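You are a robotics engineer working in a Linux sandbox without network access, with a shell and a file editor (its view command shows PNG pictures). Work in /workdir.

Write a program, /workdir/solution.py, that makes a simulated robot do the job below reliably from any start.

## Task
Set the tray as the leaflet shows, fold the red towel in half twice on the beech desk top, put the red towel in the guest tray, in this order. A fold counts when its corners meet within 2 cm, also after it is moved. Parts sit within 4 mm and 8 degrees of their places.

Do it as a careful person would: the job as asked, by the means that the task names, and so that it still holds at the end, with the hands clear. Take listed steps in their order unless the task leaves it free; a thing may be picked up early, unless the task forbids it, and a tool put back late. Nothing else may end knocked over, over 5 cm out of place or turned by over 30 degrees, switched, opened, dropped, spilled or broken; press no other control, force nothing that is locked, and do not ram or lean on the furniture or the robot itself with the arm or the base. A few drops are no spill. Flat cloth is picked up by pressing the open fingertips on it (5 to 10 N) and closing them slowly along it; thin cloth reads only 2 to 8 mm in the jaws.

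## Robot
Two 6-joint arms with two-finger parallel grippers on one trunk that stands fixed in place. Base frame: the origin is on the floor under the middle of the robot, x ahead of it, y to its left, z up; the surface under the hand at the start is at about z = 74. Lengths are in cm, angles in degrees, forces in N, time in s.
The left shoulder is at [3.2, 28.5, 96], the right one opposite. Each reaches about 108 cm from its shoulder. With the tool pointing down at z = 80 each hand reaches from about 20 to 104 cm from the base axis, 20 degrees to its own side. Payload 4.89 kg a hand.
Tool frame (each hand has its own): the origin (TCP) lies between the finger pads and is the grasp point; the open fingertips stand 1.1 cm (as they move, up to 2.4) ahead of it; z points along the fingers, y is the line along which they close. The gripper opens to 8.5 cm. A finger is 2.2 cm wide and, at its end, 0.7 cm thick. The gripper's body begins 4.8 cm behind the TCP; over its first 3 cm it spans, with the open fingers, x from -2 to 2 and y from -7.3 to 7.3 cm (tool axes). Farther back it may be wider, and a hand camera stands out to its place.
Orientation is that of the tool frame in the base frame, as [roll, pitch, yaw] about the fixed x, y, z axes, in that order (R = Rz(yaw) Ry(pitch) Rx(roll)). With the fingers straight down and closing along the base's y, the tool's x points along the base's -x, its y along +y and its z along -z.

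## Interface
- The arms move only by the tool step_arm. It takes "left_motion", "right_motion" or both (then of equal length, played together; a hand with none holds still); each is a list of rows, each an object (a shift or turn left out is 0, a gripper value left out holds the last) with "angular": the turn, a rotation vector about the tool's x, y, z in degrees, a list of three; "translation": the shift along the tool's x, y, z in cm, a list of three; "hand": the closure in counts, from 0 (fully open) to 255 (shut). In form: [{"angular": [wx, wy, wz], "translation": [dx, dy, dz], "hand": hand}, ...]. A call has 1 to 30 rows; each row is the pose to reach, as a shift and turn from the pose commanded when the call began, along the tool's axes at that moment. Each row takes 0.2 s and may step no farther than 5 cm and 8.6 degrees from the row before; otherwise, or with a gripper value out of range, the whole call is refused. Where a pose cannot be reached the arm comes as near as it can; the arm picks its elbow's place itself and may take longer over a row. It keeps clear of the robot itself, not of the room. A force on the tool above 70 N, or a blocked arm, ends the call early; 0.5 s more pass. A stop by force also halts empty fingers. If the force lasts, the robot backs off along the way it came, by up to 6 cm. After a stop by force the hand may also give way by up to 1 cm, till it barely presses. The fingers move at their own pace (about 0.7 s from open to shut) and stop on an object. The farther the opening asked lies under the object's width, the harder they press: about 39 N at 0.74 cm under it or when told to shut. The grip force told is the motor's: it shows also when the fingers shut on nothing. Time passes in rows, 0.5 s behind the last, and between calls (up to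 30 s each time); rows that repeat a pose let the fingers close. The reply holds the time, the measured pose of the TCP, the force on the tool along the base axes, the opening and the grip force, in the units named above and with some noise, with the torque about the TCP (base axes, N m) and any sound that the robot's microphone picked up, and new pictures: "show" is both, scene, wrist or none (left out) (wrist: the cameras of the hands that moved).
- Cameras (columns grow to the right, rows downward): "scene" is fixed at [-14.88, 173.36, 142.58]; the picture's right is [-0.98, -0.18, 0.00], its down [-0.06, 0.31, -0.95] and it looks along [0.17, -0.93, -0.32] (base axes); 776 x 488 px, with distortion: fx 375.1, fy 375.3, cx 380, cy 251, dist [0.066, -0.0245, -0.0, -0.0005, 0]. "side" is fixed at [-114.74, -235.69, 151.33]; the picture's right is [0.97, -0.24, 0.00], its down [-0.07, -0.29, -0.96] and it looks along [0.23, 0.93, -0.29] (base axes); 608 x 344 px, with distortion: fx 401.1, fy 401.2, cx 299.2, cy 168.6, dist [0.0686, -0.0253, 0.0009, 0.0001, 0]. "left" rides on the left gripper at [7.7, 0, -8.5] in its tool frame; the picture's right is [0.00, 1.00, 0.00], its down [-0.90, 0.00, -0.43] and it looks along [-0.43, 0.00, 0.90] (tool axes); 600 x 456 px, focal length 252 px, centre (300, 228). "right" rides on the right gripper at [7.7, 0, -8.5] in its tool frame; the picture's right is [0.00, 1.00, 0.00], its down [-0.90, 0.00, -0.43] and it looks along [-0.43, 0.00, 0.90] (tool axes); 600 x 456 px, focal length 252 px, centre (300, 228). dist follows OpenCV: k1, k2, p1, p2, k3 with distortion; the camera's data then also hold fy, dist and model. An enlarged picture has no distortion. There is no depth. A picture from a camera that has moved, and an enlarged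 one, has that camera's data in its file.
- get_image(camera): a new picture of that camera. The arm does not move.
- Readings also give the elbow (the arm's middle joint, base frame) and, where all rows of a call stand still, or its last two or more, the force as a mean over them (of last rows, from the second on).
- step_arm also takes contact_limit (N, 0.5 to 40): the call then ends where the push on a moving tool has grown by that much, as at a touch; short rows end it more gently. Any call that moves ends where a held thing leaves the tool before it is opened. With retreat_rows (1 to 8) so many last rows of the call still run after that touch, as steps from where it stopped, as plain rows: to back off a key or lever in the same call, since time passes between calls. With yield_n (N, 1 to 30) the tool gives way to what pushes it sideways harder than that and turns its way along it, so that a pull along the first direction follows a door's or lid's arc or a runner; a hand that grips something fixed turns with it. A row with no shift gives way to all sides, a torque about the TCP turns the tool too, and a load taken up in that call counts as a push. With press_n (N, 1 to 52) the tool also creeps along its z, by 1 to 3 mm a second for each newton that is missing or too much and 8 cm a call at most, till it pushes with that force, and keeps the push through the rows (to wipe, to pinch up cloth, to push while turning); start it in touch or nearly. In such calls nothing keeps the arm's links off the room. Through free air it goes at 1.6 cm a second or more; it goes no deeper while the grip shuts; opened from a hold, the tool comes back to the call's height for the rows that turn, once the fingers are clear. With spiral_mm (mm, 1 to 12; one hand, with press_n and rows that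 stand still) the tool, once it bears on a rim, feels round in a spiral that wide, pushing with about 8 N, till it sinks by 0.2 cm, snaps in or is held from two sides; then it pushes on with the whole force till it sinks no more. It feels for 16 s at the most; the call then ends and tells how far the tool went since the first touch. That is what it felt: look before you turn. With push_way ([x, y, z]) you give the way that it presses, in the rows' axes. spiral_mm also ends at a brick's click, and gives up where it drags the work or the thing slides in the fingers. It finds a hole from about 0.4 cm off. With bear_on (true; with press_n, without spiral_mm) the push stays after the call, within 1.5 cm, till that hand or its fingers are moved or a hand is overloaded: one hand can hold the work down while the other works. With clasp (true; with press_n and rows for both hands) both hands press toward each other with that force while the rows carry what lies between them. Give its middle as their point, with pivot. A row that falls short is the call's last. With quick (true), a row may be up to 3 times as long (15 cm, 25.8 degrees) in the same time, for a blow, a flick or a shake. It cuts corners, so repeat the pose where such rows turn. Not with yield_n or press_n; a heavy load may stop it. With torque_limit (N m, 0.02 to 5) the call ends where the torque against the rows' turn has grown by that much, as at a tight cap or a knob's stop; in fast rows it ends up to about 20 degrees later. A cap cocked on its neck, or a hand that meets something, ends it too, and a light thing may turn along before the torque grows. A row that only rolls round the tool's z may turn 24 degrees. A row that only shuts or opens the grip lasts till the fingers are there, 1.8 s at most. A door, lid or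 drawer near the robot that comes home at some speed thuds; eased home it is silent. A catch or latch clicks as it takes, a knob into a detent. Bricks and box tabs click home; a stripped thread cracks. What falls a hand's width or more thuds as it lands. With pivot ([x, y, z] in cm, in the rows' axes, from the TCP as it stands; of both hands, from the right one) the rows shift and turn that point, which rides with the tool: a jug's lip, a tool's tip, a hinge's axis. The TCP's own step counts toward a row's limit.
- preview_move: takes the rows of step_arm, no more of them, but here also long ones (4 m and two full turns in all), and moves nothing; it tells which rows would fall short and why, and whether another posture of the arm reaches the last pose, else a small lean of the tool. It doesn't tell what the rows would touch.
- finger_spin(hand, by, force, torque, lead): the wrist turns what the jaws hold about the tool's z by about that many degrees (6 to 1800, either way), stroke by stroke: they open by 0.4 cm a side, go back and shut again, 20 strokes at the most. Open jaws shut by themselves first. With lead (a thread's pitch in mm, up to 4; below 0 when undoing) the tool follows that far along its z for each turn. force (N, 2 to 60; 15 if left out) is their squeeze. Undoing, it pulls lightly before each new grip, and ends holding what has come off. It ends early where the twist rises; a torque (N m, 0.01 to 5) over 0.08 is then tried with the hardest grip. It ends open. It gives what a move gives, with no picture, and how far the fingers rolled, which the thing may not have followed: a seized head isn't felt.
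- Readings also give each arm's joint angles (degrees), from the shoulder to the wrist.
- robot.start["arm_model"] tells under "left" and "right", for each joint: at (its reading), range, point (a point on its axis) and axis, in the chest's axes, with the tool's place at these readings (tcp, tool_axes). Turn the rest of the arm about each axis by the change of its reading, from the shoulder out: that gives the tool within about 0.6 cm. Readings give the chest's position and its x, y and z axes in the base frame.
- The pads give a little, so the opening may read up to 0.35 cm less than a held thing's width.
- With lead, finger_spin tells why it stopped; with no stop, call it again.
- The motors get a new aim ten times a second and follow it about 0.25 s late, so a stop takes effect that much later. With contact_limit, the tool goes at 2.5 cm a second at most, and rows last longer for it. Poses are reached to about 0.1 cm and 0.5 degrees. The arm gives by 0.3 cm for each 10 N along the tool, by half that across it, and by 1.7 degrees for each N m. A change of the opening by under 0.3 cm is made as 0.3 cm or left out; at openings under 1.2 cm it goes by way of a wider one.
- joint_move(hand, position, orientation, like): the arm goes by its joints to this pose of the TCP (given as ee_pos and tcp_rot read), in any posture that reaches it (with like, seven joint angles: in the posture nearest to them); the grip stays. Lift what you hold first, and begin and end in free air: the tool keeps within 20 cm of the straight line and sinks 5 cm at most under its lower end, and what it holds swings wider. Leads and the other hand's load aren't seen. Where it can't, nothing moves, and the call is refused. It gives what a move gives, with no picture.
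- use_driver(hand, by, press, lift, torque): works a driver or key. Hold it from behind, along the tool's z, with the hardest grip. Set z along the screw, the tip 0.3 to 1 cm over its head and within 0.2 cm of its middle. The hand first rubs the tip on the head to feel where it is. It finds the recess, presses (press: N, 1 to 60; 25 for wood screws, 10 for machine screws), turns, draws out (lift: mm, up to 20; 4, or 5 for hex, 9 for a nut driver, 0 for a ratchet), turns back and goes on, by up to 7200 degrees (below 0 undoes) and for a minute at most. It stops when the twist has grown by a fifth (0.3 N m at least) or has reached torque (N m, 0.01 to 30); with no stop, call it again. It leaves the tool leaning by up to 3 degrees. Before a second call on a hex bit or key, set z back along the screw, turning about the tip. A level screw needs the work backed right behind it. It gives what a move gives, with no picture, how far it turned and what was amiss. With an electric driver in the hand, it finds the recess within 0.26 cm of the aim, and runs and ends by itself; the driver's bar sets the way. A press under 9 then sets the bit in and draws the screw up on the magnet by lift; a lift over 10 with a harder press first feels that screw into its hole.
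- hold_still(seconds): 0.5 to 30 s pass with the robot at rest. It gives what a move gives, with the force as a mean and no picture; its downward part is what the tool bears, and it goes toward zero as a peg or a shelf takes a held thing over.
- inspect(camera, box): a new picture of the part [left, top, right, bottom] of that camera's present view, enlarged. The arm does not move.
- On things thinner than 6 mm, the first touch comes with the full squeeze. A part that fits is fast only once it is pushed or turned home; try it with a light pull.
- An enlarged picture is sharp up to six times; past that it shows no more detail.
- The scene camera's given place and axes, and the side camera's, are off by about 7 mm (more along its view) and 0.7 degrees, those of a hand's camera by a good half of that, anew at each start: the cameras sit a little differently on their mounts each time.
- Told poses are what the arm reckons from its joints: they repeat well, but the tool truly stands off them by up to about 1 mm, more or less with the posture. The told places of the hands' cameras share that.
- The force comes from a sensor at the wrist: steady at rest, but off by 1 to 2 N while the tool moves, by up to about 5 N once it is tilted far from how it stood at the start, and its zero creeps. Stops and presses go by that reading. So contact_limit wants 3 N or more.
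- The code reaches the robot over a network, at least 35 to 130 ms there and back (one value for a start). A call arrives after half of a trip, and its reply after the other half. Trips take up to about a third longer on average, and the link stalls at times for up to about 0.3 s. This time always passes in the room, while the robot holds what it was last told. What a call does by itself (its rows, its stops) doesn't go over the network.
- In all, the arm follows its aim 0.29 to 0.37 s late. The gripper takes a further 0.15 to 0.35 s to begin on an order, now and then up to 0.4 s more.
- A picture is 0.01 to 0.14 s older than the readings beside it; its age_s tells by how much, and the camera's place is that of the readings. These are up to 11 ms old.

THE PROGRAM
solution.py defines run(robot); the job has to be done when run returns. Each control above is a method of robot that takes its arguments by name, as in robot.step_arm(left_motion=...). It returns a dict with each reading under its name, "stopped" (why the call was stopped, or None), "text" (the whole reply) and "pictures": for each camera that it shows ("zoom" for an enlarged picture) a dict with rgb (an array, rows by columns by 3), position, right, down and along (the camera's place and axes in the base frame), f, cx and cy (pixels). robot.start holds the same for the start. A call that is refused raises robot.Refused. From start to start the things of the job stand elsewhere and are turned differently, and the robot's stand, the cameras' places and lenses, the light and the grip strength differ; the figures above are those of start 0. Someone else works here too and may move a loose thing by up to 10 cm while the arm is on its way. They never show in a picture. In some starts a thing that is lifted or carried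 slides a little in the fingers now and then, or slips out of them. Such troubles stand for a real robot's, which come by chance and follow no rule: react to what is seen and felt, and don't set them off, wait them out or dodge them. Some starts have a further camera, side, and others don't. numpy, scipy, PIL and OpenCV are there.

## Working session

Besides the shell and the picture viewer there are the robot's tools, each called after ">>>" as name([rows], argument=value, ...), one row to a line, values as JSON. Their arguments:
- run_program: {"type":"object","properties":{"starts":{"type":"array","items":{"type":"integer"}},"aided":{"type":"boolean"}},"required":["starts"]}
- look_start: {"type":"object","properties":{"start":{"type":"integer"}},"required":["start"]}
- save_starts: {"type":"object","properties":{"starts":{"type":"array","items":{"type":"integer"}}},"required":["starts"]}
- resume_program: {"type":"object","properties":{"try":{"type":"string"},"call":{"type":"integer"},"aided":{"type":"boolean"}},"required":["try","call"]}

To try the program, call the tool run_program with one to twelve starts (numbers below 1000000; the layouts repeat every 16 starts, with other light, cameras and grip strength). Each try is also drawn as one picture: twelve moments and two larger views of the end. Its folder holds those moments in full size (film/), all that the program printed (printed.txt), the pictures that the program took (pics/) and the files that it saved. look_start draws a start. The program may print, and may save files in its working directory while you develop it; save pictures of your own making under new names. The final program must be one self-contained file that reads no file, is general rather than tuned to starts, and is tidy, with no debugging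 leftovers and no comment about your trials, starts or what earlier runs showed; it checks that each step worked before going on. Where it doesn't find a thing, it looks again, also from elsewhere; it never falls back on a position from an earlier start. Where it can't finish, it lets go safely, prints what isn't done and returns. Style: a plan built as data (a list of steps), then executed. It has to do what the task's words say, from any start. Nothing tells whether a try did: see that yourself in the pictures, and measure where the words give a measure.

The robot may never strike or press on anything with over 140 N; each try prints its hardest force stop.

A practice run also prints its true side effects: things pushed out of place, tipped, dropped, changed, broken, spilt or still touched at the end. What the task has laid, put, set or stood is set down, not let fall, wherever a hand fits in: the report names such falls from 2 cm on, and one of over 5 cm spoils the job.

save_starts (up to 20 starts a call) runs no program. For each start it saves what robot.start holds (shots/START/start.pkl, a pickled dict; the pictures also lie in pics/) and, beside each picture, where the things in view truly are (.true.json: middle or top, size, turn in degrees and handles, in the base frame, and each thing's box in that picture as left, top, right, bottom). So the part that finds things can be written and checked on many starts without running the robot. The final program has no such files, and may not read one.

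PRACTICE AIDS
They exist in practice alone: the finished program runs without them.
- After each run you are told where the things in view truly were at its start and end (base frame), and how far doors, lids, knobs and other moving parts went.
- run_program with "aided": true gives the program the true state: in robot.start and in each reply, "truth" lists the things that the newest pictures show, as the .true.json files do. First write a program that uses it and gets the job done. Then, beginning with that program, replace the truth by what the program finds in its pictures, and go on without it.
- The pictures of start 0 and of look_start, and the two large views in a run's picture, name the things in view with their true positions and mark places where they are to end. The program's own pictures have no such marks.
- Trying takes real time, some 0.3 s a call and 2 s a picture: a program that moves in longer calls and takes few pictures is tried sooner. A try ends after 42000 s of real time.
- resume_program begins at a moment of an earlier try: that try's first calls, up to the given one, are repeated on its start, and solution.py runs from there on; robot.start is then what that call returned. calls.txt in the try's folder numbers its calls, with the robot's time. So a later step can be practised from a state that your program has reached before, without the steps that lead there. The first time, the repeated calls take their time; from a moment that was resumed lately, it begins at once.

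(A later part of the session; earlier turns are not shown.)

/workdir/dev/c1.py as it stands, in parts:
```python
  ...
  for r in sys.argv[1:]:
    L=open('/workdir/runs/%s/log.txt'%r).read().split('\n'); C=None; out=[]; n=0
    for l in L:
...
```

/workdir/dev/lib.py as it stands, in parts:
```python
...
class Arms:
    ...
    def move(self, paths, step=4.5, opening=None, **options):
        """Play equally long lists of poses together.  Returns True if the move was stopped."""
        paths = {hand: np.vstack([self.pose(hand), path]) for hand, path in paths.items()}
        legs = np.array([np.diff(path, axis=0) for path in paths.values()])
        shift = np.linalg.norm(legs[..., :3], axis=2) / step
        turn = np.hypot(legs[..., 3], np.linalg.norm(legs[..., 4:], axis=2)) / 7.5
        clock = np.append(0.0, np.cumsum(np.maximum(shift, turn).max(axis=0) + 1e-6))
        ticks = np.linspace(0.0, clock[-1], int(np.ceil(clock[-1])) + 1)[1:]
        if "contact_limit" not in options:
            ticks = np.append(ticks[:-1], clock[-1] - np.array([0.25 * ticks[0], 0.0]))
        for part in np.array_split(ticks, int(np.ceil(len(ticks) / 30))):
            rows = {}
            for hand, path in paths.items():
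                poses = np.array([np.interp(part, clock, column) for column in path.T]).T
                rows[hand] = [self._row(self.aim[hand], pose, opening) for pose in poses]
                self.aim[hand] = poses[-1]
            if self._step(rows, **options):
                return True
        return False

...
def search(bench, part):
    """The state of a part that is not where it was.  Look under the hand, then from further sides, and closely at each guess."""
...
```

>>> run_program(starts=[81,82,86,90,95,99], aided=true)

```text
start 81: the program ran to its end; ended at 375 s after 157 calls; force stops 0; side effects: none; picture: runs/054_start81/film.png
truly, at the start (base frame, cm): clay cup middle [71.5, -27.1, 77.6], turned 155.0 degrees; tea strainer middle [82.7, -26.6, 76.4], turned -173.0 degrees; clay lid middle [64.7, -17.9, 75.5], turned 22.0 degrees; sugar pot middle [87.7, -17.8, 76.8], turned -62.0 degrees; red towel middle [80.9, 11.9, 75.8], its own corners [[72.4, 11.2, 75.2], [78.4, 2.6, 74.1], [93.9, 21.8, 74.1], [77.5, 28.7, 74.1]], 42% lying open; beech desk top top [87.8, -11.0, 74.0], turned -90.0 degrees; guest tray top [74.0, -45.5, 74.5], turned -90.0 degrees; guest tray middle [79.6, -45.5, 75.0], turned -90.0 degrees
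truly, at the end (base frame, cm): clay cup middle [91.8, -49.8, 78.1], turned 153.0 degrees; tea strainer middle [91.8, -49.8, 80.1], turned -174.0 degrees; clay lid middle [91.9, -49.9, 83.4], turned 19.0 degrees; sugar pot middle [92.0, -40.3, 77.3], turned -58.0 degrees; red towel middle [73.8, -43.5, 75.0], its own corners [[64.4, -36.8, 75.2], [63.8, -36.9, 74.6], [65.4, -35.5, 74.7], [65.0, -37.0, 74.9]], 27% lying open; beech desk top top [87.8, -11.0, 74.0], turned -90.0 degrees; guest tray top [73.7, -44.8, 74.5], turned -92.0 degrees; guest tray middle [79.3, -44.9, 75.0], turned -92.0 degrees

start 82: the program ran to its end; ended at 512 s after 208 calls; force stops 0; side effects: none; picture: runs/054_start82/film.png
truly, at the start (base frame, cm): clay cup middle [92.0, -15.7, 77.6], turned 84.0 degrees; tea strainer middle [73.7, -0.6, 76.4], turned 70.0 degrees; clay lid middle [74.0, -18.0, 75.5], turned 50.0 degrees; sugar pot middle [88.1, -7.7, 76.8], turned 123.0 degrees; red towel middle [75.7, 28.5, 75.7], its own corners [[67.7, 24.5, 74.1], [75.7, 18.7, 74.1], [79.2, 41.4, 74.1], [66.3, 33.5, 74.1]], 32% lying open; beech desk top top [87.8, -1.0, 74.0], turned -90.0 degrees; guest tray top [74.0, -35.5, 74.5], turned -90.0 degrees; guest tray middle [79.6, -35.5, 75.0], turned -90.0 degrees
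truly, at the end (base frame, cm): clay cup middle [91.7, -39.8, 78.1], turned 93.0 degrees; tea strainer middle [91.6, -39.7, 80.1], turned 68.0 degrees; clay lid middle [91.6, -39.8, 83.4], turned 49.0 degrees; sugar pot middle [92.0, -30.3, 77.3], turned 126.0 degrees; red towel middle [73.1, -34.4, 75.2], its own corners [[65.1, -26.2, 74.8], [64.7, -27.6, 74.9], [64.7, -27.1, 75.0], [64.0, -27.3, 74.6]], 26% lying open; beech desk top top [87.8, -1.0, 74.0], turned -90.0 degrees; guest tray top [73.7, -34.7, 74.5], turned -92.0 degrees; guest tray middle [79.3, -34.9, 75.0], turned -92.0 degrees

start 86: the program ran to its end; ended at 778 s after 294 calls; force stops 0; side effects: none; picture: runs/054_start86/film.png
truly, at the start (base frame, cm): clay cup middle [89.5, -15.3, 77.6], turned 175.0 degrees; tea strainer middle [89.2, -4.9, 76.4], turned 32.0 degrees; clay lid middle [69.2, -18.0, 75.5], turned -125.0 degrees; sugar pot middle [79.1, -23.5, 76.8], turned -153.0 degrees; red towel middle [81.5, 23.8, 75.7], its own corners [[74.1, 16.4, 74.1], [84.9, 15.6, 74.1], [86.3, 40.3, 74.1], [69.9, 29.3, 74.1]], 37% lying open; beech desk top top [92.8, -6.0, 74.0], turned -90.0 degrees; guest tray top [79.0, -40.5, 74.5], turned -90.0 degrees; guest tray middle [84.6, -40.5, 75.0], turned -90.0 degrees
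truly, at the end (base frame, cm): clay cup middle [96.9, -45.3, 78.1], turned -155.0 degrees; tea strainer middle [96.9, -45.2, 80.1], turned 32.0 degrees; clay lid middle [96.9, -45.1, 83.4], turned -124.0 degrees; sugar pot middle [96.9, -35.9, 77.3], turned -142.0 degrees; red towel middle [64.5, 1.3, 74.1], its own corners [[60.0, -8.1, 71.1], [60.0, -8.1, 73.4], [63.6, -6.8, 74.5], [60.6, -8.2, 72.5]], 23% lying open; beech desk top top [92.8, -6.0, 74.0], turned -90.0 degrees; guest tray top [78.8, -40.8, 74.5], turned -90.0 degrees
setback in 'spread the towel out': the towel does not lie as it should
setback in 'lay it in the tray': the jaws did not close on all layers of the towel
stopped instead of spreading again

start 90: the program ran to its end; ended at 389 s after 168 calls; force stops 0; side effects: none; picture: runs/054_start90/film.png
truly, at the start (base frame, cm): clay cup middle [79.5, -14.1, 77.6], turned -123.0 degrees; tea strainer middle [90.8, -11.8, 76.4], turned -154.0 degrees; clay lid middle [67.1, -9.8, 75.5], turned 21.0 degrees; sugar pot middle [75.7, -23.7, 76.8], turned 76.0 degrees; red towel middle [81.2, 21.5, 75.9], its own corners [[73.9, 20.5, 74.2], [78.0, 11.7, 74.1], [95.3, 33.3, 74.1], [76.5, 25.1, 74.6]], 32% lying open; beech desk top top [87.8, -6.0, 74.0], turned -90.0 degrees; guest tray top [74.0, -40.5, 74.5], turned -90.0 degrees; guest tray middle [79.6, -40.5, 75.0], turned -90.0 degrees
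truly, at the end (base frame, cm): clay cup middle [91.7, -44.9, 78.1], turned -125.0 degrees; tea strainer middle [91.8, -45.0, 80.1], turned -147.0 degrees; clay lid middle [91.8, -45.0, 83.4], turned 19.0 degrees; sugar pot middle [92.0, -35.3, 77.3], turned 79.0 degrees; red towel middle [73.8, -38.9, 75.0], its own corners [[64.6, -32.8, 75.1], [64.6, -32.5, 74.6], [65.4, -31.5, 74.8], [63.6, -33.0, 74.6]], 27% lying open; beech desk top top [87.8, -6.0, 74.0], turned -90.0 degrees; guest tray top [73.8, -39.8, 74.5], turned -91.0 degrees; guest tray middle [79.4, -40.0, 75.0], turned -91.0 degrees

start 95: the program ran to its end; ended at 368 s after 155 calls; force stops 0; side effects: none; picture: runs/054_start95/film.png
truly, at the start (base frame, cm): clay cup middle [91.0, -3.0, 77.6], turned -171.0 degrees; tea strainer middle [77.9, -11.0, 76.4], turned -62.0 degrees; clay lid middle [81.6, 0.2, 75.5], turned 166.0 degrees; sugar pot middle [86.2, -14.9, 76.8], turned 110.0 degrees; red towel middle [87.2, 31.9, 75.6], its own corners [[81.0, 31.4, 74.8], [84.6, 22.3, 74.1], [100.3, 44.0, 74.1], [87.1, 48.8, 74.1]], 37% lying open; beech desk top top [92.8, 4.0, 74.0], turned -90.0 degrees; guest tray top [79.0, -30.5, 74.5], turned -90.0 degrees; guest tray middle [84.6, -30.5, 75.0], turned -90.0 degrees
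truly, at the end (base frame, cm): clay cup middle [96.6, -34.7, 78.1], turned -173.0 degrees; tea strainer middle [96.6, -34.6, 80.1], turned -64.0 degrees; clay lid middle [96.7, -34.6, 83.4], turned 163.0 degrees; sugar pot middle [96.9, -25.2, 77.3], turned 113.0 degrees; red towel middle [78.6, -28.6, 74.9], its own corners [[69.2, -22.1, 75.2], [69.4, -21.9, 74.6], [69.5, -21.6, 74.7], [69.6, -21.7, 74.9]], 26% lying open; beech desk top top [92.8, 4.0, 74.0], turned -90.0 degrees; guest tray top [78.6, -29.6, 74.5], turned -92.0 degrees; guest tray middle [84.2, -29.8, 75.0], turned -92.0 degrees

start 99: the program ran to its end; ended at 874 s after 341 calls; force stops 0; side effects: none; picture: runs/054_start99/film.png
truly, at the start (base frame, cm): clay cup middle [82.2, -17.9, 77.6], turned -1.0 degrees; tea strainer middle [72.3, -5.4, 76.4], turned -6.0 degrees; clay lid middle [65.8, -24.4, 75.5], turned 88.0 degrees; sugar pot middle [87.5, -24.8, 76.8], turned 178.0 degrees; red towel middle [78.1, 27.8, 75.8], its own corners [[70.7, 29.1, 74.1], [73.6, 19.3, 74.1], [90.2, 36.5, 74.1], [80.0, 42.7, 74.2]], 33% lying open; beech desk top top [87.8, -6.0, 74.0], turned -90.0 degrees; guest tray top [74.0, -40.5, 74.5], turned -90.0 degrees; guest tray middle [79.6, -40.5, 75.0], turned -90.0 degrees
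truly, at the end (base frame, cm): clay cup middle [91.9, -44.9, 78.1], turned -8.0 degrees; tea strainer middle [91.8, -44.8, 80.1], turned -7.0 degrees; clay lid middle [91.9, -44.8, 83.4], turned 87.0 degrees; sugar pot middle [92.1, -35.3, 77.3], turned -178.0 degrees; red towel middle [73.3, -39.7, 75.1], its own corners [[65.3, -32.2, 76.1], [66.6, -33.8, 75.5], [64.7, -32.6, 76.6], [65.0, -33.4, 74.6]], 26% lying open; beech desk top top [87.8, -6.0, 74.0], turned -90.0 degrees; guest tray top [73.9, -40.2, 74.5], turned -91.0 degrees; guest tray middle [79.5, -40.2, 75.0], turned -91.0 degrees
once more: the right hand was stopped: stopped in row 4 (right hand): the held thing left the tool; the commanded pose is now the measured one
setback in 'spread the towel out': the towel does not lie as it should
```

```bash
cd /workdir; cat > dev/story.py <<'E'
"""story.py FROM RUN_start...: notes with compact corner truth (pair gaps)"""
import sys,re,ast,numpy as np
for r in sys.argv[2:]:
    L=open('/workdir/runs/%s/log.txt'%r).read().split('\n'); on=False; out=['== '+r]; last=None; half=False; n=0
    for l in L:
        m=re.match(r'#(\d+)',l)
        if m: n=int(m.group(1))
        if l.startswith('STEP'):
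            on=on or re.match('STEP '+sys.argv[1],l)
        if not on: continue
        m=re.search(r'^ +towel (\[\[.*\]\])',l)
        if m:
            C=np.array(ast.literal_eval(m.group(1))); d=np.linalg.norm(C[:,None]-C[None],axis=-1)
            if d.max()<8:
                o=C-C.mean(0); s='#%d ALL %.1f '%(n,d.max())+' '.join('(%.1f,%.1f,%.1f)'%tuple(x) for x in o)+' @%.1f,%.1f,%.1f'%tuple(C.mean(0))
            elif d[0,3]<6 and d[1,2]<6: s='#%d 0-3 (%.1f,%.1f,%.1f)@%.1f,%.1f 1-2 (%.1f,%.1f,%.1f)@%.1f,%.1f'%(n,*(C[0]-C[3]),*C[0,:2],*(C[1]-C[2]),*C[1,:2])
            else: continue
            out.append('\n  '+s)
        elif l.startswith('STEP'): out.append('\n'+l)
        elif 'STOP' in l and 'contact_limit' not in l: out.append('| #%d '%n+l[l.index('STOP'):][:80])
        elif 'inspect' in l and 'scene' not in l: out.append('| z%d'%n)
        elif not l.startswith('#') and 'TRUTH' not in l and 'touch' not in l and l.strip(): out.append('| '+re.sub(r'\s+',' ',l.strip()).replace('np.float64','').replace('array',''))
    print(' '.join(out))
E
python dev/story.py "fold it in half$" 054_start81 054_start82 054_start90 054_start95 054_start86 054_start99 | cut -c1-200
```

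```text
== 054_start81 
STEP fold it in half | pinched [0.22, 0.22] 
  #112 0-3 (-1.1,0.1,0.1)@59.6,6.2 1-2 (-1.0,-4.9,-0.5)@86.7,2.9 | stretched to 24.6 | VARIANT shift_after 
  #114 0-3 (-1.3,-0.3,-0.1)@58.6,-11.7 1-2 (-1.2,-2.9,-1.1)@85.3,-14.3 
  #115 0-3 (-0.9,-0.7,0.1)@58.6,-3.2 1-2 (-0.8,-1.8,0.2)@86.4,-3.1 | S3 laid 
  #116 0-3 (-1.2,-0.7,-0.1)@54.8,-3.1 1-2 (-0.9,-1.7,0.1)@82.6,-2.5 | S3 shifted 
  #117 0-3 (-1.1,-0.7,0.0)@55.1,-3.0 1-2 (-1.0,-1.8,0.1)@82.9,-2.6 | S3 back 
  #118 0-3 (-1.2,-0.5,0.1)@57.2,-0.9 1-2 (-1.3,-1.6,0.0)@84.3,-5.5 | VARIANT lay_aside 
  #119 0-3 (-1.5,-1.3,0.2)@58.3,-14.2 1-2 (-1.4,-2.5,-1.1)@85.3,-14.2 
  #120 0-3 (-1.0,-1.0,0.0)@55.1,-3.2 1-2 (-1.0,-1.8,0.1)@82.9,-3.0 
  #123 0-3 (-1.0,-1.1,0.0)@55.1,-3.3 1-2 (-1.0,-1.9,0.1)@82.9,-3.1 | z124 | folded? share 0.506 [69. 6.8] [28. 19.5] 0.1 [27.5 28.1 19.1 19.3] even 0.63 
STEP fold it in half again | overhang [2.22 2.14] 
  #129 0-3 (-1.0,-1.1,0.4)@55.2,-3.3 1-2 (-1.0,-1.8,0.1)@82.8,-3.1 | clamped [0.3, 0.22] 
  #130 0-3 (-0.5,-1.0,0.8)@61.7,-3.2 1-2 (-1.0,-1.8,0.1)@80.1,-3.2 
  #132 0-3 (0.0,-1.1,0.9)@52.0,-6.9 1-2 (1.2,-1.5,1.1)@54.4,-6.8 
  #133 0-3 (-0.1,-1.1,0.9)@51.9,-6.9 1-2 (1.2,-1.5,1.1)@54.8,-6.8 
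  #134 0-3 (0.1,-1.0,0.8)@79.8,-6.9 1-2 (1.3,-1.5,0.1)@55.5,-6.7 
  #135 0-3 (0.1,-1.0,0.8)@79.8,-6.9 1-2 (1.2,-1.5,0.1)@55.4,-6.7 
  #136 0-3 (0.0,-1.1,0.8)@68.0,-6.9 1-2 (1.3,-1.5,0.2)@55.5,-6.7 | tails [([0.39, 0.1 ]), ([-0.4 , 0.15])] 
  #138 ALL 4.1 (-0.2,-0.6,1.9) (0.5,-0.7,-1.3) (-0.9,0.8,-1.9) (0.5,0.4,1.2) @54.9,-6.1,74.7 
  #140 ALL 4.0 (0.1,-0.4,1.9) (0.4,-0.8,-1.4) (-1.0,0.7,-1.8) (0.6,0.4,1.2) @54.9,-6.0,74.9 
  #141 ALL 2.1 (-0.1,-0.4,0.4) (0.5,-0.8,-0.1) (-0.8,0.9,-0.5) (0.3,0.4,0.3) @54.8,-6.2,73.6 | z143 | folded? share 0.257 [61.3 3.2] [13.8 19.5] -0.5 [13.8 13.7 19.8 19.3] even 0.65 
STEP lay it in the tray | tray [ 74.25 -44.75] guess [ 74.1 -45.2] score 0.56 
  #146 ALL 2.1 (-0.0,-0.5,0.2) (0.6,-0.6,-0.2) (-0.9,0.9,0.1) (0.4,0.4,-0.0) @54.6,-6.2,74.3 
  #148 ALL 2.1 (-0.1,-0.5,0.3) (0.6,-0.6,-0.2) (-0.9,0.9,0.1) (0.4,0.4,-0.1) @54.7,-6.2,75.1 | clamped [0.44] 
  #149 ALL 2.2 (0.1,-0.3,0.4) (0.3,-0.9,0.1) (-0.7,1.1,0.0) (0.2,0.0,-0.6) @66.8,-12.1,101.1 
  #150 ALL 2.3 (-0.2,-0.3,0.5) (-0.6,-0.6,0.2) (0.8,1.2,-0.3) (0.2,-0.2,-0.5) @83.9,-49.4,101.5 
  #151 ALL 2.3 (-0.2,-0.3,0.5) (-0.6,-0.6,0.3) (0.8,1.2,-0.2) (0.2,-0.2,-0.5) @83.9,-49.4,101.5 
  #152 ALL 2.3 (-0.4,-0.2,0.5) (-0.7,-0.6,0.2) (0.8,1.1,-0.3) (0.2,-0.3,-0.4) @65.7,-38.1,77.4 
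  #154 ALL 2.2 (-0.2,-0.3,0.6) (-0.7,-0.6,-0.1) (0.6,1.2,-0.3) (0.2,-0.2,-0.3) @65.7,-38.2,77.5 
  #155 ALL 2.1 (-0.2,-0.2,0.4) (-0.9,-0.4,-0.2) (0.8,1.0,-0.1) (0.3,-0.5,0.1) @64.7,-36.5,74.8 | z157 | tray [ 74. -44.75] guess [ 74.2 -44.8] score 0.77 | stowed? [10.5 9. ] | folded? share 0.282 [ 7
== 054_start82 
STEP fold it in half | pinched [0.23, 0.23] 
  #157 0-3 (0.7,2.6,-2.3)@88.3,6.3 1-2 (-0.5,0.2,-0.4)@60.7,6.2 | stretched to 23.9 | VARIANT lay_aside 
  #159 0-3 (1.7,1.7,-0.1)@86.8,-12.2 1-2 (0.2,-0.2,-0.5)@59.6,-9.9 
  #160 0-3 (1.6,0.9,-1.0)@84.4,-1.1 1-2 (1.0,0.5,0.3)@56.6,-2.5 
  #161 0-3 (1.7,0.8,-0.6)@85.6,-4.3 1-2 (1.2,0.3,0.0)@58.3,-0.6 | VARIANT shift_after 
  #162 0-3 (1.8,1.5,-0.3)@86.8,-13.6 1-2 (0.9,-0.8,-0.3)@59.5,-12.8 
  #163 0-3 (1.8,1.3,-1.0)@87.6,-0.9 1-2 (1.1,0.3,0.1)@59.7,-2.7 | S3 laid 
  #164 0-3 (1.8,1.4,-1.0)@84.3,0.0 1-2 (1.1,0.3,0.4)@56.5,-2.6 | S3 shifted 
  #165 0-3 (1.8,1.4,-1.0)@84.3,-0.3 1-2 (1.1,0.3,0.4)@56.5,-2.5 | S3 back 
  #168 0-3 (1.8,1.4,-1.0)@84.3,-0.4 1-2 (1.1,0.4,0.4)@56.5,-2.5 | z169 | folded? share 0.498 [69.3 7. ] [27.5 19.5] 0.2 [26.8 28.2 18.4 19.6] even 0.62 
STEP fold it in half again | overhang [2.32 2.35] 
  #172 0-3 (1.8,1.4,-1.0)@84.3,-0.4 1-2 (1.2,0.3,0.1)@56.5,-2.5 
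  #174 0-3 (1.9,1.4,-1.0)@84.2,-0.6 1-2 (1.3,0.3,-0.5)@56.5,-2.5 | clamped [0.23, 0.32] 
  #175 0-3 (1.9,1.2,-1.1)@81.6,-1.5 1-2 (0.7,0.3,-1.0)@62.7,-2.5 
  #177 0-3 (-2.0,0.5,-1.9)@53.3,-4.9 1-2 (0.1,0.2,-1.1)@52.3,-6.4 
  #178 0-3 (-1.9,0.5,-1.8)@53.6,-4.9 1-2 (0.1,0.2,-1.1)@52.3,-6.4 
  #179 0-3 (-1.6,1.2,0.0)@54.0,-5.8 1-2 (-0.1,0.3,-1.1)@79.7,-6.4 
  #181 0-3 (-1.6,1.2,0.0)@54.0,-5.8 1-2 (0.1,0.2,-1.1)@68.3,-6.4 | tails [([-0.05, -0.34]), ([-0.66, -0.29])] 
  #183 0-3 (-1.9,0.4,-1.5)@51.1,-5.3 1-2 (0.1,0.3,-1.1)@52.3,-6.4 
  #184 0-3 (-1.8,0.5,-1.5)@50.9,-5.3 1-2 (0.1,0.3,-1.1)@52.3,-6.4 
  #185 0-3 (-1.5,1.0,0.1)@54.7,-6.0 1-2 (-0.1,0.3,-1.0)@80.4,-6.3 
  #187 0-3 (-1.5,1.0,0.1)@54.7,-6.0 1-2 (0.1,0.3,-1.1)@68.2,-6.4 | tails [([ 0.79, -0.34]), ([ 0.08, -0.16])] 
  #189 ALL 2.5 (-1.1,0.6,-0.8) (0.7,0.1,0.5) (-0.1,-0.2,1.4) (0.4,-0.4,-1.0) @55.7,-6.6,75.1 
  #191 ALL 2.5 (-1.1,0.5,-0.9) (0.8,0.1,0.7) (0.1,-0.1,1.2) (0.4,-0.5,-1.1) @55.7,-6.5,75.2 
  #192 ALL 1.8 (-0.9,0.6,0.0) (0.5,-0.0,0.1) (-0.2,-0.1,0.1) (0.6,-0.4,-0.2) @55.5,-6.6,74.3 | z194 | folded? share 0.259 [62.1 3. ] [14.2 19.5] -0.5 [13.5 14.3 19.7 19.6] even 0.63 
STEP lay it in the tray | tray [ 74.25 -35.25] guess [ 74. -35.2] score 0.81 
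  #199 ALL 1.8 (-0.8,0.5,0.1) (0.5,0.0,-0.0) (-0.2,-0.2,0.1) (0.7,-0.4,-0.2) @55.5,-6.5,75.0 | clamped [0.44] 
  #200 ALL 1.8 (-0.6,0.8,0.2) (0.3,-0.2,-0.3) (-0.0,0.1,0.2) (0.3,-0.7,-0.1) @66.8,-8.7,101.0 
  #201 ALL 1.6 (0.5,0.9,0.1) (-0.1,-0.4,-0.3) (0.0,0.1,0.2) (-0.5,-0.4,0.0) @83.0,-41.5,101.6 
  #202 ALL 1.6 (0.5,0.9,0.1) (-0.1,-0.4,-0.3) (0.0,0.1,0.2) (-0.5,-0.4,0.0) @83.1,-41.5,101.6 
  #203 ALL 1.6 (0.6,0.9,-0.1) (-0.0,-0.5,-0.2) (-0.0,0.1,0.2) (-0.4,-0.4,0.0) @65.3,-28.8,77.2 
  #205 ALL 1.9 (0.7,0.6,0.2) (0.0,-0.5,-0.2) (0.1,0.1,0.3) (-0.8,-0.4,-0.3) @65.6,-29.0,77.4 
  #206 ALL 1.6 (0.5,0.9,-0.0) (0.1,-0.6,0.1) (0.1,-0.1,0.2) (-0.6,-0.2,-0.2) @64.6,-27.1,74.8 | z208 | tray [ 74.25 -34.75] guess [ 74.2 -35.2] score 0.81 | stowed? [11.25 8.5 ] | folded? share 0.273 
== 054_start90 
STEP fold it in half | pinched [0.23, 0.23] 
  #112 0-3 (-1.1,0.4,1.0)@59.3,7.4 1-2 (-0.8,-2.2,-0.4)@86.6,5.4 | stretched to 24.4 | VARIANT shift_after 
  #114 0-3 (-0.8,-0.1,0.4)@58.7,-11.1 1-2 (-0.3,-2.7,-0.6)@85.6,-12.7 
  #115 0-3 (-0.9,0.7,0.0)@57.3,-1.8 1-2 (-0.9,-0.9,0.1)@85.0,-3.3 | S3 laid 
  #116 0-3 (-0.9,1.0,-0.9)@53.8,-0.7 1-2 (-1.2,-0.8,0.2)@80.7,-2.9 | S3 shifted 
  #117 0-3 (-1.0,1.1,-0.7)@53.6,-0.5 1-2 (-1.2,-0.9,0.2)@80.7,-3.2 | S3 back 
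  #118 0-3 (-0.9,0.9,0.0)@56.7,1.0 1-2 (-1.3,-0.6,0.1)@83.4,-5.4 | VARIANT lay_aside 
  #119 0-3 (-1.0,-0.3,0.5)@58.3,-13.4 1-2 (-0.7,-2.0,-0.1)@85.3,-14.6 
  #120 0-3 (-1.0,1.1,-0.5)@53.7,-1.5 1-2 (-1.1,-0.6,0.2)@81.1,-3.2 
  #123 0-3 (-0.9,1.2,-0.6)@53.9,-1.4 1-2 (-1.1,-0.7,0.2)@81.1,-3.3 | z124 | folded? share 0.496 [68.3 7.1] [27.5 19.2] -2.8 [27.5 27.7 19.1 19.3] even 0.62 
STEP fold it in half again | overhang [2.76 3.8 ] | slide [69.4 14.7] [0.2 0. ] 3.0 
  #128 0-3 (-1.1,1.1,-0.2)@54.5,-1.3 1-2 (-1.0,-0.5,0.2)@82.1,-2.5 | z129 | overhang [2.1 2.76] 
  #132 0-3 (-1.1,1.1,0.2)@54.4,-1.3 1-2 (-1.0,-0.5,0.2)@82.1,-2.5 
  #134 0-3 (-1.2,1.1,0.5)@54.5,-1.3 1-2 (-1.0,-0.5,0.2)@82.1,-2.5 | clamped [0.27, 0.27] 
  #135 0-3 (-0.7,1.1,1.1)@61.1,-1.5 1-2 (-1.0,-0.5,0.2)@79.5,-2.7 
  #136 0-3 (-0.7,1.2,1.1)@61.1,-1.5 1-2 (-1.0,-0.5,0.2)@79.5,-2.7 
  #137 0-3 (0.0,1.1,1.1)@51.7,-5.9 1-2 (1.2,-0.5,1.1)@54.0,-6.3 
  #138 0-3 (0.0,1.1,1.1)@51.7,-5.9 1-2 (1.3,-0.5,1.0)@54.5,-6.3 
  #139 0-3 (0.1,1.1,1.1)@79.1,-5.9 1-2 (1.4,-0.8,-0.3)@55.0,-5.8 
  #140 0-3 (0.1,1.1,1.2)@79.1,-5.9 1-2 (1.3,-0.8,0.0)@55.0,-5.8 
  #141 0-3 (-0.1,1.1,1.1)@67.7,-5.9 1-2 (1.3,-0.8,0.1)@55.0,-5.8 | tails [([0.26, 1.45]), ([-1.12, 0.3 ])] 
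  #143 0-3 (-0.1,1.1,1.1)@51.8,-6.0 1-2 (1.8,-0.3,0.9)@52.1,-6.2 
  #144 0-3 (-0.1,1.1,1.1)@51.8,-6.0 1-2 (1.6,-0.3,0.9)@52.0,-6.2 
  #145 0-3 (0.1,1.2,1.1)@80.2,-5.9 1-2 (1.1,-0.7,-0.2)@55.8,-5.7 
  #147 0-3 (-0.1,1.2,1.1)@67.7,-5.8 1-2 (1.1,-0.7,-0.2)@55.8,-5.7 | tails [([1.6, 1.7]), ([0.19, 0.55])] 
  #149 ALL 3.1 (0.2,0.2,1.7) (-0.1,-0.0,-1.2) (-1.1,0.6,-1.1) (0.9,-0.9,0.7) @55.2,-5.5,75.3 
  #150 ALL 3.1 (0.2,0.2,1.7) (-0.1,-0.0,-1.1) (-1.1,0.6,-1.1) (0.9,-0.9,0.7) @55.2,-5.5,75.3 
  #151 ALL 4.0 (0.6,0.3,2.2) (-0.1,-0.1,-1.7) (-1.2,0.6,-1.4) (0.6,-1.0,1.0) @55.3,-5.4,75.3 
  #152 ALL 2.1 (0.0,0.0,0.4) (0.2,0.1,-0.3) (-0.8,0.8,-0.2) (0.5,-0.9,0.0) @54.9,-5.6,73.9 | z154 | folded? share 0.257 [62.2 3.5] [13.7 19.8] -3.0 [13.8 13.9 19.7 20. ] even 0.60 
STEP lay it in the tray | tray [ 74.25 -40.25] guess [ 74.1 -40.4] score 0.67 
  #157 ALL 2.2 (0.0,0.0,0.3) (0.2,0.1,-0.2) (-0.9,0.8,0.1) (0.5,-0.9,-0.2) @54.9,-5.6,74.3 
  #159 ALL 2.2 (-0.0,0.0,0.1) (0.3,0.1,-0.2) (-0.7,0.8,0.1) (0.5,-1.0,0.0) @54.9,-5.5,75.1 | clamped [0.43] 
  #160 ALL 2.0 (0.1,0.1,-0.1) (0.0,-0.2,-0.2) (-0.5,0.9,0.0) (0.4,-0.9,0.2) @66.7,-10.1,101.0 
  #161 ALL 2.0 (0.1,-0.2,0.0) (-0.1,-0.1,-0.2) (0.6,0.8,-0.2) (-0.6,-0.7,0.4) @83.6,-45.5,101.5 
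  #163 ALL 2.2 (0.1,-0.1,0.0) (0.0,-0.1,-0.2) (0.7,0.9,-0.2) (-0.8,-0.6,0.3) @65.5,-33.6,77.2 
  #165 ALL 2.4 (0.1,-0.3,0.3) (0.1,0.0,-0.4) (1.0,0.7,0.0) (-1.1,-0.5,0.1) @65.5,-33.8,77.2 
  #166 ALL 2.4 (0.0,-0.3,0.3) (0.0,-0.0,-0.2) (0.9,1.0,0.0) (-0.9,-0.5,-0.2) @64.5,-32.5,74.8 | z168 | tray [ 74.25 -39.75] guess [ 74.2 -40.2] score 0.86 | stowed? [10.75 8.25] | folded? share 0.283 
== 054_start95 
STEP fold it in half | pinched [0.22, 0.22] 
  #111 0-3 (-0.6,-1.1,-0.1)@64.9,5.0 1-2 (-0.4,-0.8,0.3)@92.2,5.0 | stretched to 24.3 | VARIANT lay_aside 
  #113 0-3 (-0.6,-1.3,-0.2)@63.3,-11.4 1-2 (-0.7,-0.4,0.1)@90.4,-12.9 
  #114 0-3 (-0.4,-0.9,0.5)@59.4,-3.2 1-2 (-0.3,0.0,0.2)@86.9,-3.0 
  #115 0-3 (-0.3,-0.8,0.4)@62.2,-0.5 1-2 (-0.4,-0.1,0.1)@88.9,-5.7 | VARIANT shift_after 
  #116 0-3 (-0.7,-0.5,-0.1)@63.1,-12.5 1-2 (-0.7,-0.7,0.1)@90.4,-14.2 
  #117 0-3 (-0.2,-0.7,0.4)@62.9,-3.2 1-2 (-0.5,0.2,0.2)@90.4,-2.9 | S3 laid 
  #118 0-3 (-0.4,-0.7,0.6)@59.2,-3.1 1-2 (-0.5,0.1,0.2)@86.7,-2.4 | S3 shifted 
  #119 0-3 (-0.5,-0.6,0.6)@59.2,-2.9 1-2 (-0.5,0.1,0.2)@86.7,-2.7 | S3 back 
  #122 0-3 (-0.5,-0.6,0.5)@59.2,-2.9 1-2 (-0.5,0.1,0.2)@86.7,-2.7 | z123 | folded? share 0.495 [73.3 7. ] [27. 19.5] -0.6 [27. 27. 19. 19.6] even 0.65 
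STEP fold it in half again | overhang [2.76 3.03] 
  #126 0-3 (-0.2,-0.7,0.4)@59.2,-2.9 1-2 (-0.5,0.1,0.2)@86.7,-2.7 
  #128 0-3 (-0.3,-0.7,0.2)@59.3,-2.9 1-2 (-0.5,0.1,0.2)@86.7,-2.7 | clamped [0.22, 0.22] 
  #129 0-3 (-0.1,-0.6,0.2)@65.9,-2.8 1-2 (-0.5,0.1,0.2)@83.8,-2.8 
  #130 0-3 (-0.1,-0.6,0.3)@65.9,-2.8 1-2 (-0.5,0.1,0.2)@83.8,-2.8 
  #131 0-3 (0.0,-0.6,0.1)@56.7,-6.8 1-2 (0.1,0.0,0.5)@58.5,-6.6 
  #132 0-3 (0.0,-0.6,0.1)@56.7,-6.8 1-2 (0.1,0.0,0.4)@59.2,-6.6 
  #133 0-3 (0.1,-0.7,0.1)@83.9,-6.9 1-2 (0.5,0.0,-0.1)@60.7,-7.6 
  #134 0-3 (0.1,-0.7,0.0)@83.8,-6.9 1-2 (0.5,0.0,-0.1)@60.7,-7.6 
  #135 0-3 (0.0,-0.6,0.1)@72.6,-6.8 1-2 (0.5,0.0,-0.1)@60.7,-7.6 
  #136 0-3 (0.1,-0.6,0.1)@72.7,-6.8 1-2 (0.5,0.0,-0.1)@60.7,-7.6 | tails [([ 0.05, -0.78]), ([ 0.57, -0.98])] 
  #137 ALL 3.3 (0.3,-0.3,1.6) (-0.0,-0.0,-1.7) (-0.5,-0.0,-1.5) (0.3,0.4,1.4) @60.6,-7.6,75.6 
  #138 ALL 3.3 (0.2,-0.3,1.6) (-0.0,-0.0,-1.7) (-0.5,-0.0,-1.5) (0.4,0.4,1.4) @60.6,-7.6,75.6 
  #139 ALL 4.4 (1.0,-0.1,2.2) (-0.4,-0.2,-1.9) (-0.9,-0.2,-1.8) (0.4,0.3,1.5) @61.0,-7.4,75.9 
  #140 ALL 1.1 (-0.0,-0.4,0.6) (0.4,0.1,-0.3) (-0.1,0.1,-0.3) (-0.1,0.2,-0.1) @60.2,-7.7,74.2 | z142 | folded? share 0.257 [66.6 2.2] [13.8 19.7] 3.0 [13.8 13.8 19.8 19.6] even 0.66 
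STEP lay it in the tray | tray [ 79.25 -30.25] guess [ 79. -30.2] score 0.84 
  #145 ALL 1.1 (-0.0,-0.4,0.6) (0.4,0.1,-0.3) (-0.1,0.1,-0.2) (-0.1,0.2,-0.0) @60.2,-7.7,74.3 
  #147 ALL 0.9 (-0.1,-0.4,0.2) (0.5,0.1,-0.2) (-0.1,0.1,-0.0) (-0.2,0.2,0.0) @60.3,-7.7,75.0 | clamped [0.41] 
  #148 ALL 0.7 (-0.2,-0.3,0.3) (-0.1,-0.1,-0.2) (0.0,0.1,-0.0) (0.2,0.2,-0.0) @86.3,-36.6,101.7 
  #150 ALL 0.9 (-0.3,-0.2,0.3) (-0.0,-0.2,-0.3) (0.1,0.1,-0.1) (0.3,0.3,-0.1) @70.3,-23.7,77.4 
  #152 ALL 0.8 (-0.2,-0.2,0.4) (-0.1,-0.1,-0.4) (0.0,0.1,0.0) (0.2,0.2,0.0) @70.4,-23.8,77.4 
  #153 ALL 0.8 (-0.2,-0.3,0.4) (-0.0,-0.1,-0.2) (0.1,0.2,-0.1) (0.2,0.1,0.1) @69.4,-21.8,74.8 | z155 | tray [ 79. -29.5] guess [ 79.2 -30.2] score 0.82 | stowed? [10.25 8. ] | folded? share 0.273 [ 78
== 054_start86 
STEP fold it in half | pinched [0.24, 0.29] 
  #246 0-3 (1.0,-0.2,-0.7)@92.6,6.4 1-2 (1.1,0.2,0.3)@65.7,5.7 | stretched to 24.6 | VARIANT lay_aside 
  #248 0-3 (1.4,-0.2,-0.3)@91.6,-12.2 1-2 (1.5,0.3,0.4)@64.7,-12.7 
  #249 0-3 (1.0,-0.3,0.1)@86.9,-3.2 1-2 (0.8,-0.8,1.2)@59.6,-2.2 
  #250 0-3 (0.9,-0.7,0.0)@89.6,-6.1 1-2 (1.0,-1.3,-0.3)@63.0,-0.5 | VARIANT shift_after 
  #251 0-3 (1.1,0.1,0.2)@91.7,-13.1 1-2 (1.5,0.3,0.3)@64.7,-13.0 
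  #252 0-3 (0.9,-0.3,0.1)@90.3,-3.1 1-2 (1.2,-0.9,-0.4)@62.9,-2.4 | S3 laid 
  #253 0-3 (0.8,-0.2,0.2)@86.2,-2.8 1-2 (0.9,-0.4,0.9)@59.2,-1.7 | S3 shifted 
  #254 0-3 (0.9,-0.2,0.1)@86.4,-3.0 1-2 (0.5,-0.5,1.4)@59.4,-1.6 | S3 back 
  #257 0-3 (0.8,-0.3,0.1)@86.3,-3.0 1-2 (0.1,-0.5,1.8)@59.4,-1.6 | z258 | folded? share 0.486 [73.2 7.3] [26.6 19.4] -1.5 [27. 26.7 19.3 19.3] even 0.67 
STEP fold it in half again | overhang [2.74 3.16] 
  #260 0-3 (0.8,-0.3,0.1)@86.3,-3.0 1-2 (-2.3,-0.5,2.3)@59.5,-1.6 
  #261 0-3 (0.8,-0.3,0.1)@86.3,-3.0 1-2 (-2.1,-0.3,2.9)@59.2,-1.3 
  #263 0-3 (0.9,-0.2,0.1)@85.5,-3.5 1-2 (-2.6,-0.7,2.6)@58.8,-1.8 | clamped [0.29, 0.35] 
  #264 0-3 (0.9,-0.2,0.1)@82.5,-3.8 1-2 (-1.4,-0.9,3.6)@65.7,-2.0 
  #266 0-3 (-0.3,0.3,-2.1)@57.5,-7.0 1-2 (0.4,-0.8,4.0)@56.6,-6.5 
  #267 0-3 (-0.3,0.3,-2.0)@57.3,-7.0 1-2 (0.4,-0.8,4.0)@56.6,-6.5 
  #268 0-3 (-1.5,0.2,-0.1)@60.4,-8.1 1-2 (1.1,-0.8,3.8)@83.7,-6.6 
  #269 0-3 (-1.5,0.2,-0.1)@60.4,-8.1 1-2 (1.1,-0.8,3.9)@83.7,-6.6 
  #270 0-3 (-1.5,0.3,-0.2)@60.4,-8.1 1-2 (0.4,-0.8,4.0)@72.6,-6.6 
  #271 0-3 (-1.5,0.3,-0.2)@60.4,-8.1 1-2 (0.3,-0.8,4.0)@72.5,-6.6 | tails [([ 0.34, -1.3 ]), ([ 1.88, -1.57])] 
  #272 0-3 (-0.7,0.6,-2.1)@54.7,-7.0 1-2 (0.3,-0.8,3.9)@56.5,-6.6 
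  #273 0-3 (-0.6,0.6,-2.1)@55.7,-7.0 1-2 (0.3,-0.8,3.9)@56.5,-6.6 
  #274 0-3 (-0.6,0.3,-1.7)@60.3,-7.9 1-2 (1.1,-0.8,3.9)@81.8,-6.5 
  #275 0-3 (-0.8,0.3,-1.6)@59.9,-7.9 1-2 (1.1,-0.8,3.9)@81.8,-6.5 
  #276 0-3 (-0.8,0.3,-1.7)@60.0,-7.9 1-2 (0.3,-0.9,4.0)@72.5,-6.6 | tails [([-1.7 , -1.18]), ([-0.01, -1.57])] 
  #278 ALL 6.6 (-0.8,0.1,-2.9) (-0.5,-0.2,3.7) (1.8,0.6,0.3) (-0.3,-0.5,-1.0) @60.5,-8.0,73.9 
  #280 ALL 6.5 (-0.9,0.0,-2.9) (-0.3,-0.2,3.6) (1.6,0.5,0.8) (-0.3,-0.4,-1.4) @60.5,-8.0,73.8 
  #281 ALL 4.8 (-0.8,-0.1,-2.6) (-0.7,0.1,2.2) (1.6,0.4,1.3) (-0.2,-0.5,-1.0) @60.5,-7.8,73.3 | z283 | folded? share 0.222 [65.4 1.8] [12. 19.5] 6.7 [12.2 11.8 20. 19.3] even 0.64 
STEP lay it in the tray | tray [ 79. -40.5] guess [ 78.9 -40.6] score 0.81 
  #285 ALL 5.4 (0.5,-0.1,-2.7) (-1.4,0.1,2.3) (0.9,0.3,1.4) (-0.1,-0.3,-0.9) @61.2,-7.7,73.2 
  #286 ALL 5.4 (0.4,-0.3,-3.1) (-1.1,0.2,2.0) (1.4,0.6,0.9) (-0.8,-0.4,0.2) @60.9,-7.9,74.0 
  #288 ALL 5.1 (-0.8,-0.3,-2.7) (-1.2,-0.5,1.3) (2.9,1.3,0.4) (-1.0,-0.3,1.0) @60.9,-7.9,74.0 | clamped [0.35] | SETBACK the jaws did not close on all layers of the towel 
  #293 ALL 5.1 (-1.0,-0.3,-1.8) (-1.0,-0.3,0.5) (2.6,1.0,1.6) (-0.4,-0.4,-0.4) @61.0,-7.8,72.9 | z294 | folded? share 0.217 [65.2 1.9] [11.7 19.5] 7.5 [11.8 12.1 20.2 18.7] even 0.64 | folded? share 0
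STEP spread the towel out
== 054_start99 
STEP fold it in half | pinched [0.24, 0.24] 
  #296 0-3 (0.6,2.9,0.3)@84.2,13.4 1-2 (0.9,1.1,0.5)@57.8,12.5 | stretched to 24.1 | VARIANT shift_after 
  #298 0-3 (0.6,2.7,0.3)@85.8,-9.0 1-2 (0.4,3.1,1.1)@59.2,-10.0 
  #299 0-3 (1.0,0.4,-1.6)@86.2,-2.4 1-2 (0.3,0.4,-0.1)@58.6,-2.8 | S3 laid 
  #300 0-3 (1.0,0.5,-1.6)@82.5,-1.8 1-2 (1.1,0.8,-0.8)@55.9,-2.3 | S3 shifted 
  #301 0-3 (1.1,0.5,-1.6)@82.5,-2.0 1-2 (1.0,0.7,-0.8)@55.8,-2.3 | S3 back 
  #302 0-3 (1.2,0.4,-1.5)@84.5,-4.9 1-2 (0.2,0.4,-0.1)@57.4,-0.3 | VARIANT lay_aside 
  #303 0-3 (0.7,2.6,0.0)@85.8,-10.1 1-2 (0.0,3.0,0.6)@59.1,-12.1 
  #304 0-3 (1.0,0.1,-1.7)@82.6,-2.6 1-2 (1.7,1.5,-0.8)@56.6,-1.6 | z308 | folded? share 0.494 [68.6 6.8] [26.8 19.5] 0.1 [27. 27. 19.5 19.5] even 0.65 
STEP fold it in half again | overhang [2.41 2.49] 
  #311 0-3 (1.0,0.1,-1.7)@82.6,-2.6 1-2 (1.4,1.5,-1.0)@56.3,-1.6 
  #313 0-3 (1.0,0.1,-1.7)@82.6,-2.6 1-2 (1.9,2.0,-0.6)@56.7,-1.1 | clamped [0.28, 0.36] 
  #314 0-3 (1.0,0.1,-1.7)@79.9,-2.7 1-2 (1.2,1.9,-1.5)@62.5,-1.1 
  #316 0-3 (-1.9,-0.2,-1.2)@53.3,-6.4 1-2 (0.2,2.0,-1.8)@52.1,-4.7 
  #317 0-3 (-1.9,-0.2,-1.2)@53.6,-6.4 1-2 (0.2,2.0,-1.8)@52.1,-4.7 
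  #318 0-3 (-1.6,0.3,1.5)@54.7,-5.9 1-2 (-0.1,2.0,-1.8)@79.3,-4.7 
  #320 0-3 (-1.7,0.3,1.5)@54.6,-5.9 1-2 (0.2,1.9,-1.8)@68.0,-4.7 | tails [([0.64, 0.35]), ([-0.21, 0.15])] 
  #322 ALL 4.5 (-1.2,0.0,-0.6) (1.1,1.2,0.7) (-0.2,-0.8,2.1) (0.5,-0.4,-2.3) @55.1,-5.8,74.7 
  #324 ALL 4.9 (-1.3,-0.2,-0.9) (1.1,1.2,0.8) (-0.3,-0.6,2.4) (0.4,-0.6,-2.4) @55.3,-5.6,74.8 
  #325 ALL 3.0 (-0.6,-0.0,-0.5) (0.2,1.2,0.3) (-0.7,-0.7,1.3) (1.0,-0.4,-1.2) @55.0,-5.8,73.5 | z327 | folded? share 0.247 [61.6 3.1] [13.4 19.5] -1.4 [13.5 13.5 19.8 19.5] even 0.67 
STEP lay it in the tray | tray [ 74. -40.25] guess [ 73.9 -40.1] score 0.83 
  #329 ALL 3.1 (-0.6,-0.0,-0.5) (0.2,1.2,0.3) (-0.7,-0.8,1.3) (1.1,-0.3,-1.2) @55.0,-5.8,73.5 
  #330 ALL 2.6 (-0.7,-0.2,-0.2) (0.3,1.2,-0.1) (-0.6,-0.5,1.2) (0.8,-0.6,-1.0) @55.0,-5.6,75.0 
  #332 ALL 2.5 (-0.9,-0.2,0.2) (0.5,1.1,-0.2) (-0.8,-0.9,0.6) (1.3,0.0,-0.5) @55.0,-5.3,74.9 | clamped [0.52] 
  #333 ALL 2.4 (-0.5,0.3,0.6) (0.1,0.5,-1.0) (-0.3,-0.1,1.3) (0.6,-0.8,-0.8) @66.5,-9.8,100.0 
  #334 ALL 2.5 (0.1,0.6,0.5) (0.5,0.0,-1.1) (-0.2,0.3,1.3) (-0.5,-1.0,-0.7) @84.0,-45.1,100.4 
  #336 ALL 2.5 (-0.0,0.7,0.4) (0.8,-0.2,-0.9) (-0.5,0.5,1.1) (-0.2,-1.1,-0.7) @66.0,-34.0,76.8 
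  #338 ALL 2.6 (-0.1,0.8,0.5) (1.0,-0.4,-0.7) (-0.7,0.6,1.0) (-0.2,-1.1,-0.8) @66.0,-33.9,76.7 
  #339 ALL 2.5 (-0.1,0.8,0.4) (1.2,-0.8,-0.2) (-0.7,0.4,0.9) (-0.4,-0.4,-1.1) @65.4,-33.0,75.7 | z341 | tray [ 74. -40.] guess [ 74. -40.2] score 0.90 | stowed? [10.75 8. ] | folded? share 0.264 [ 73.
```

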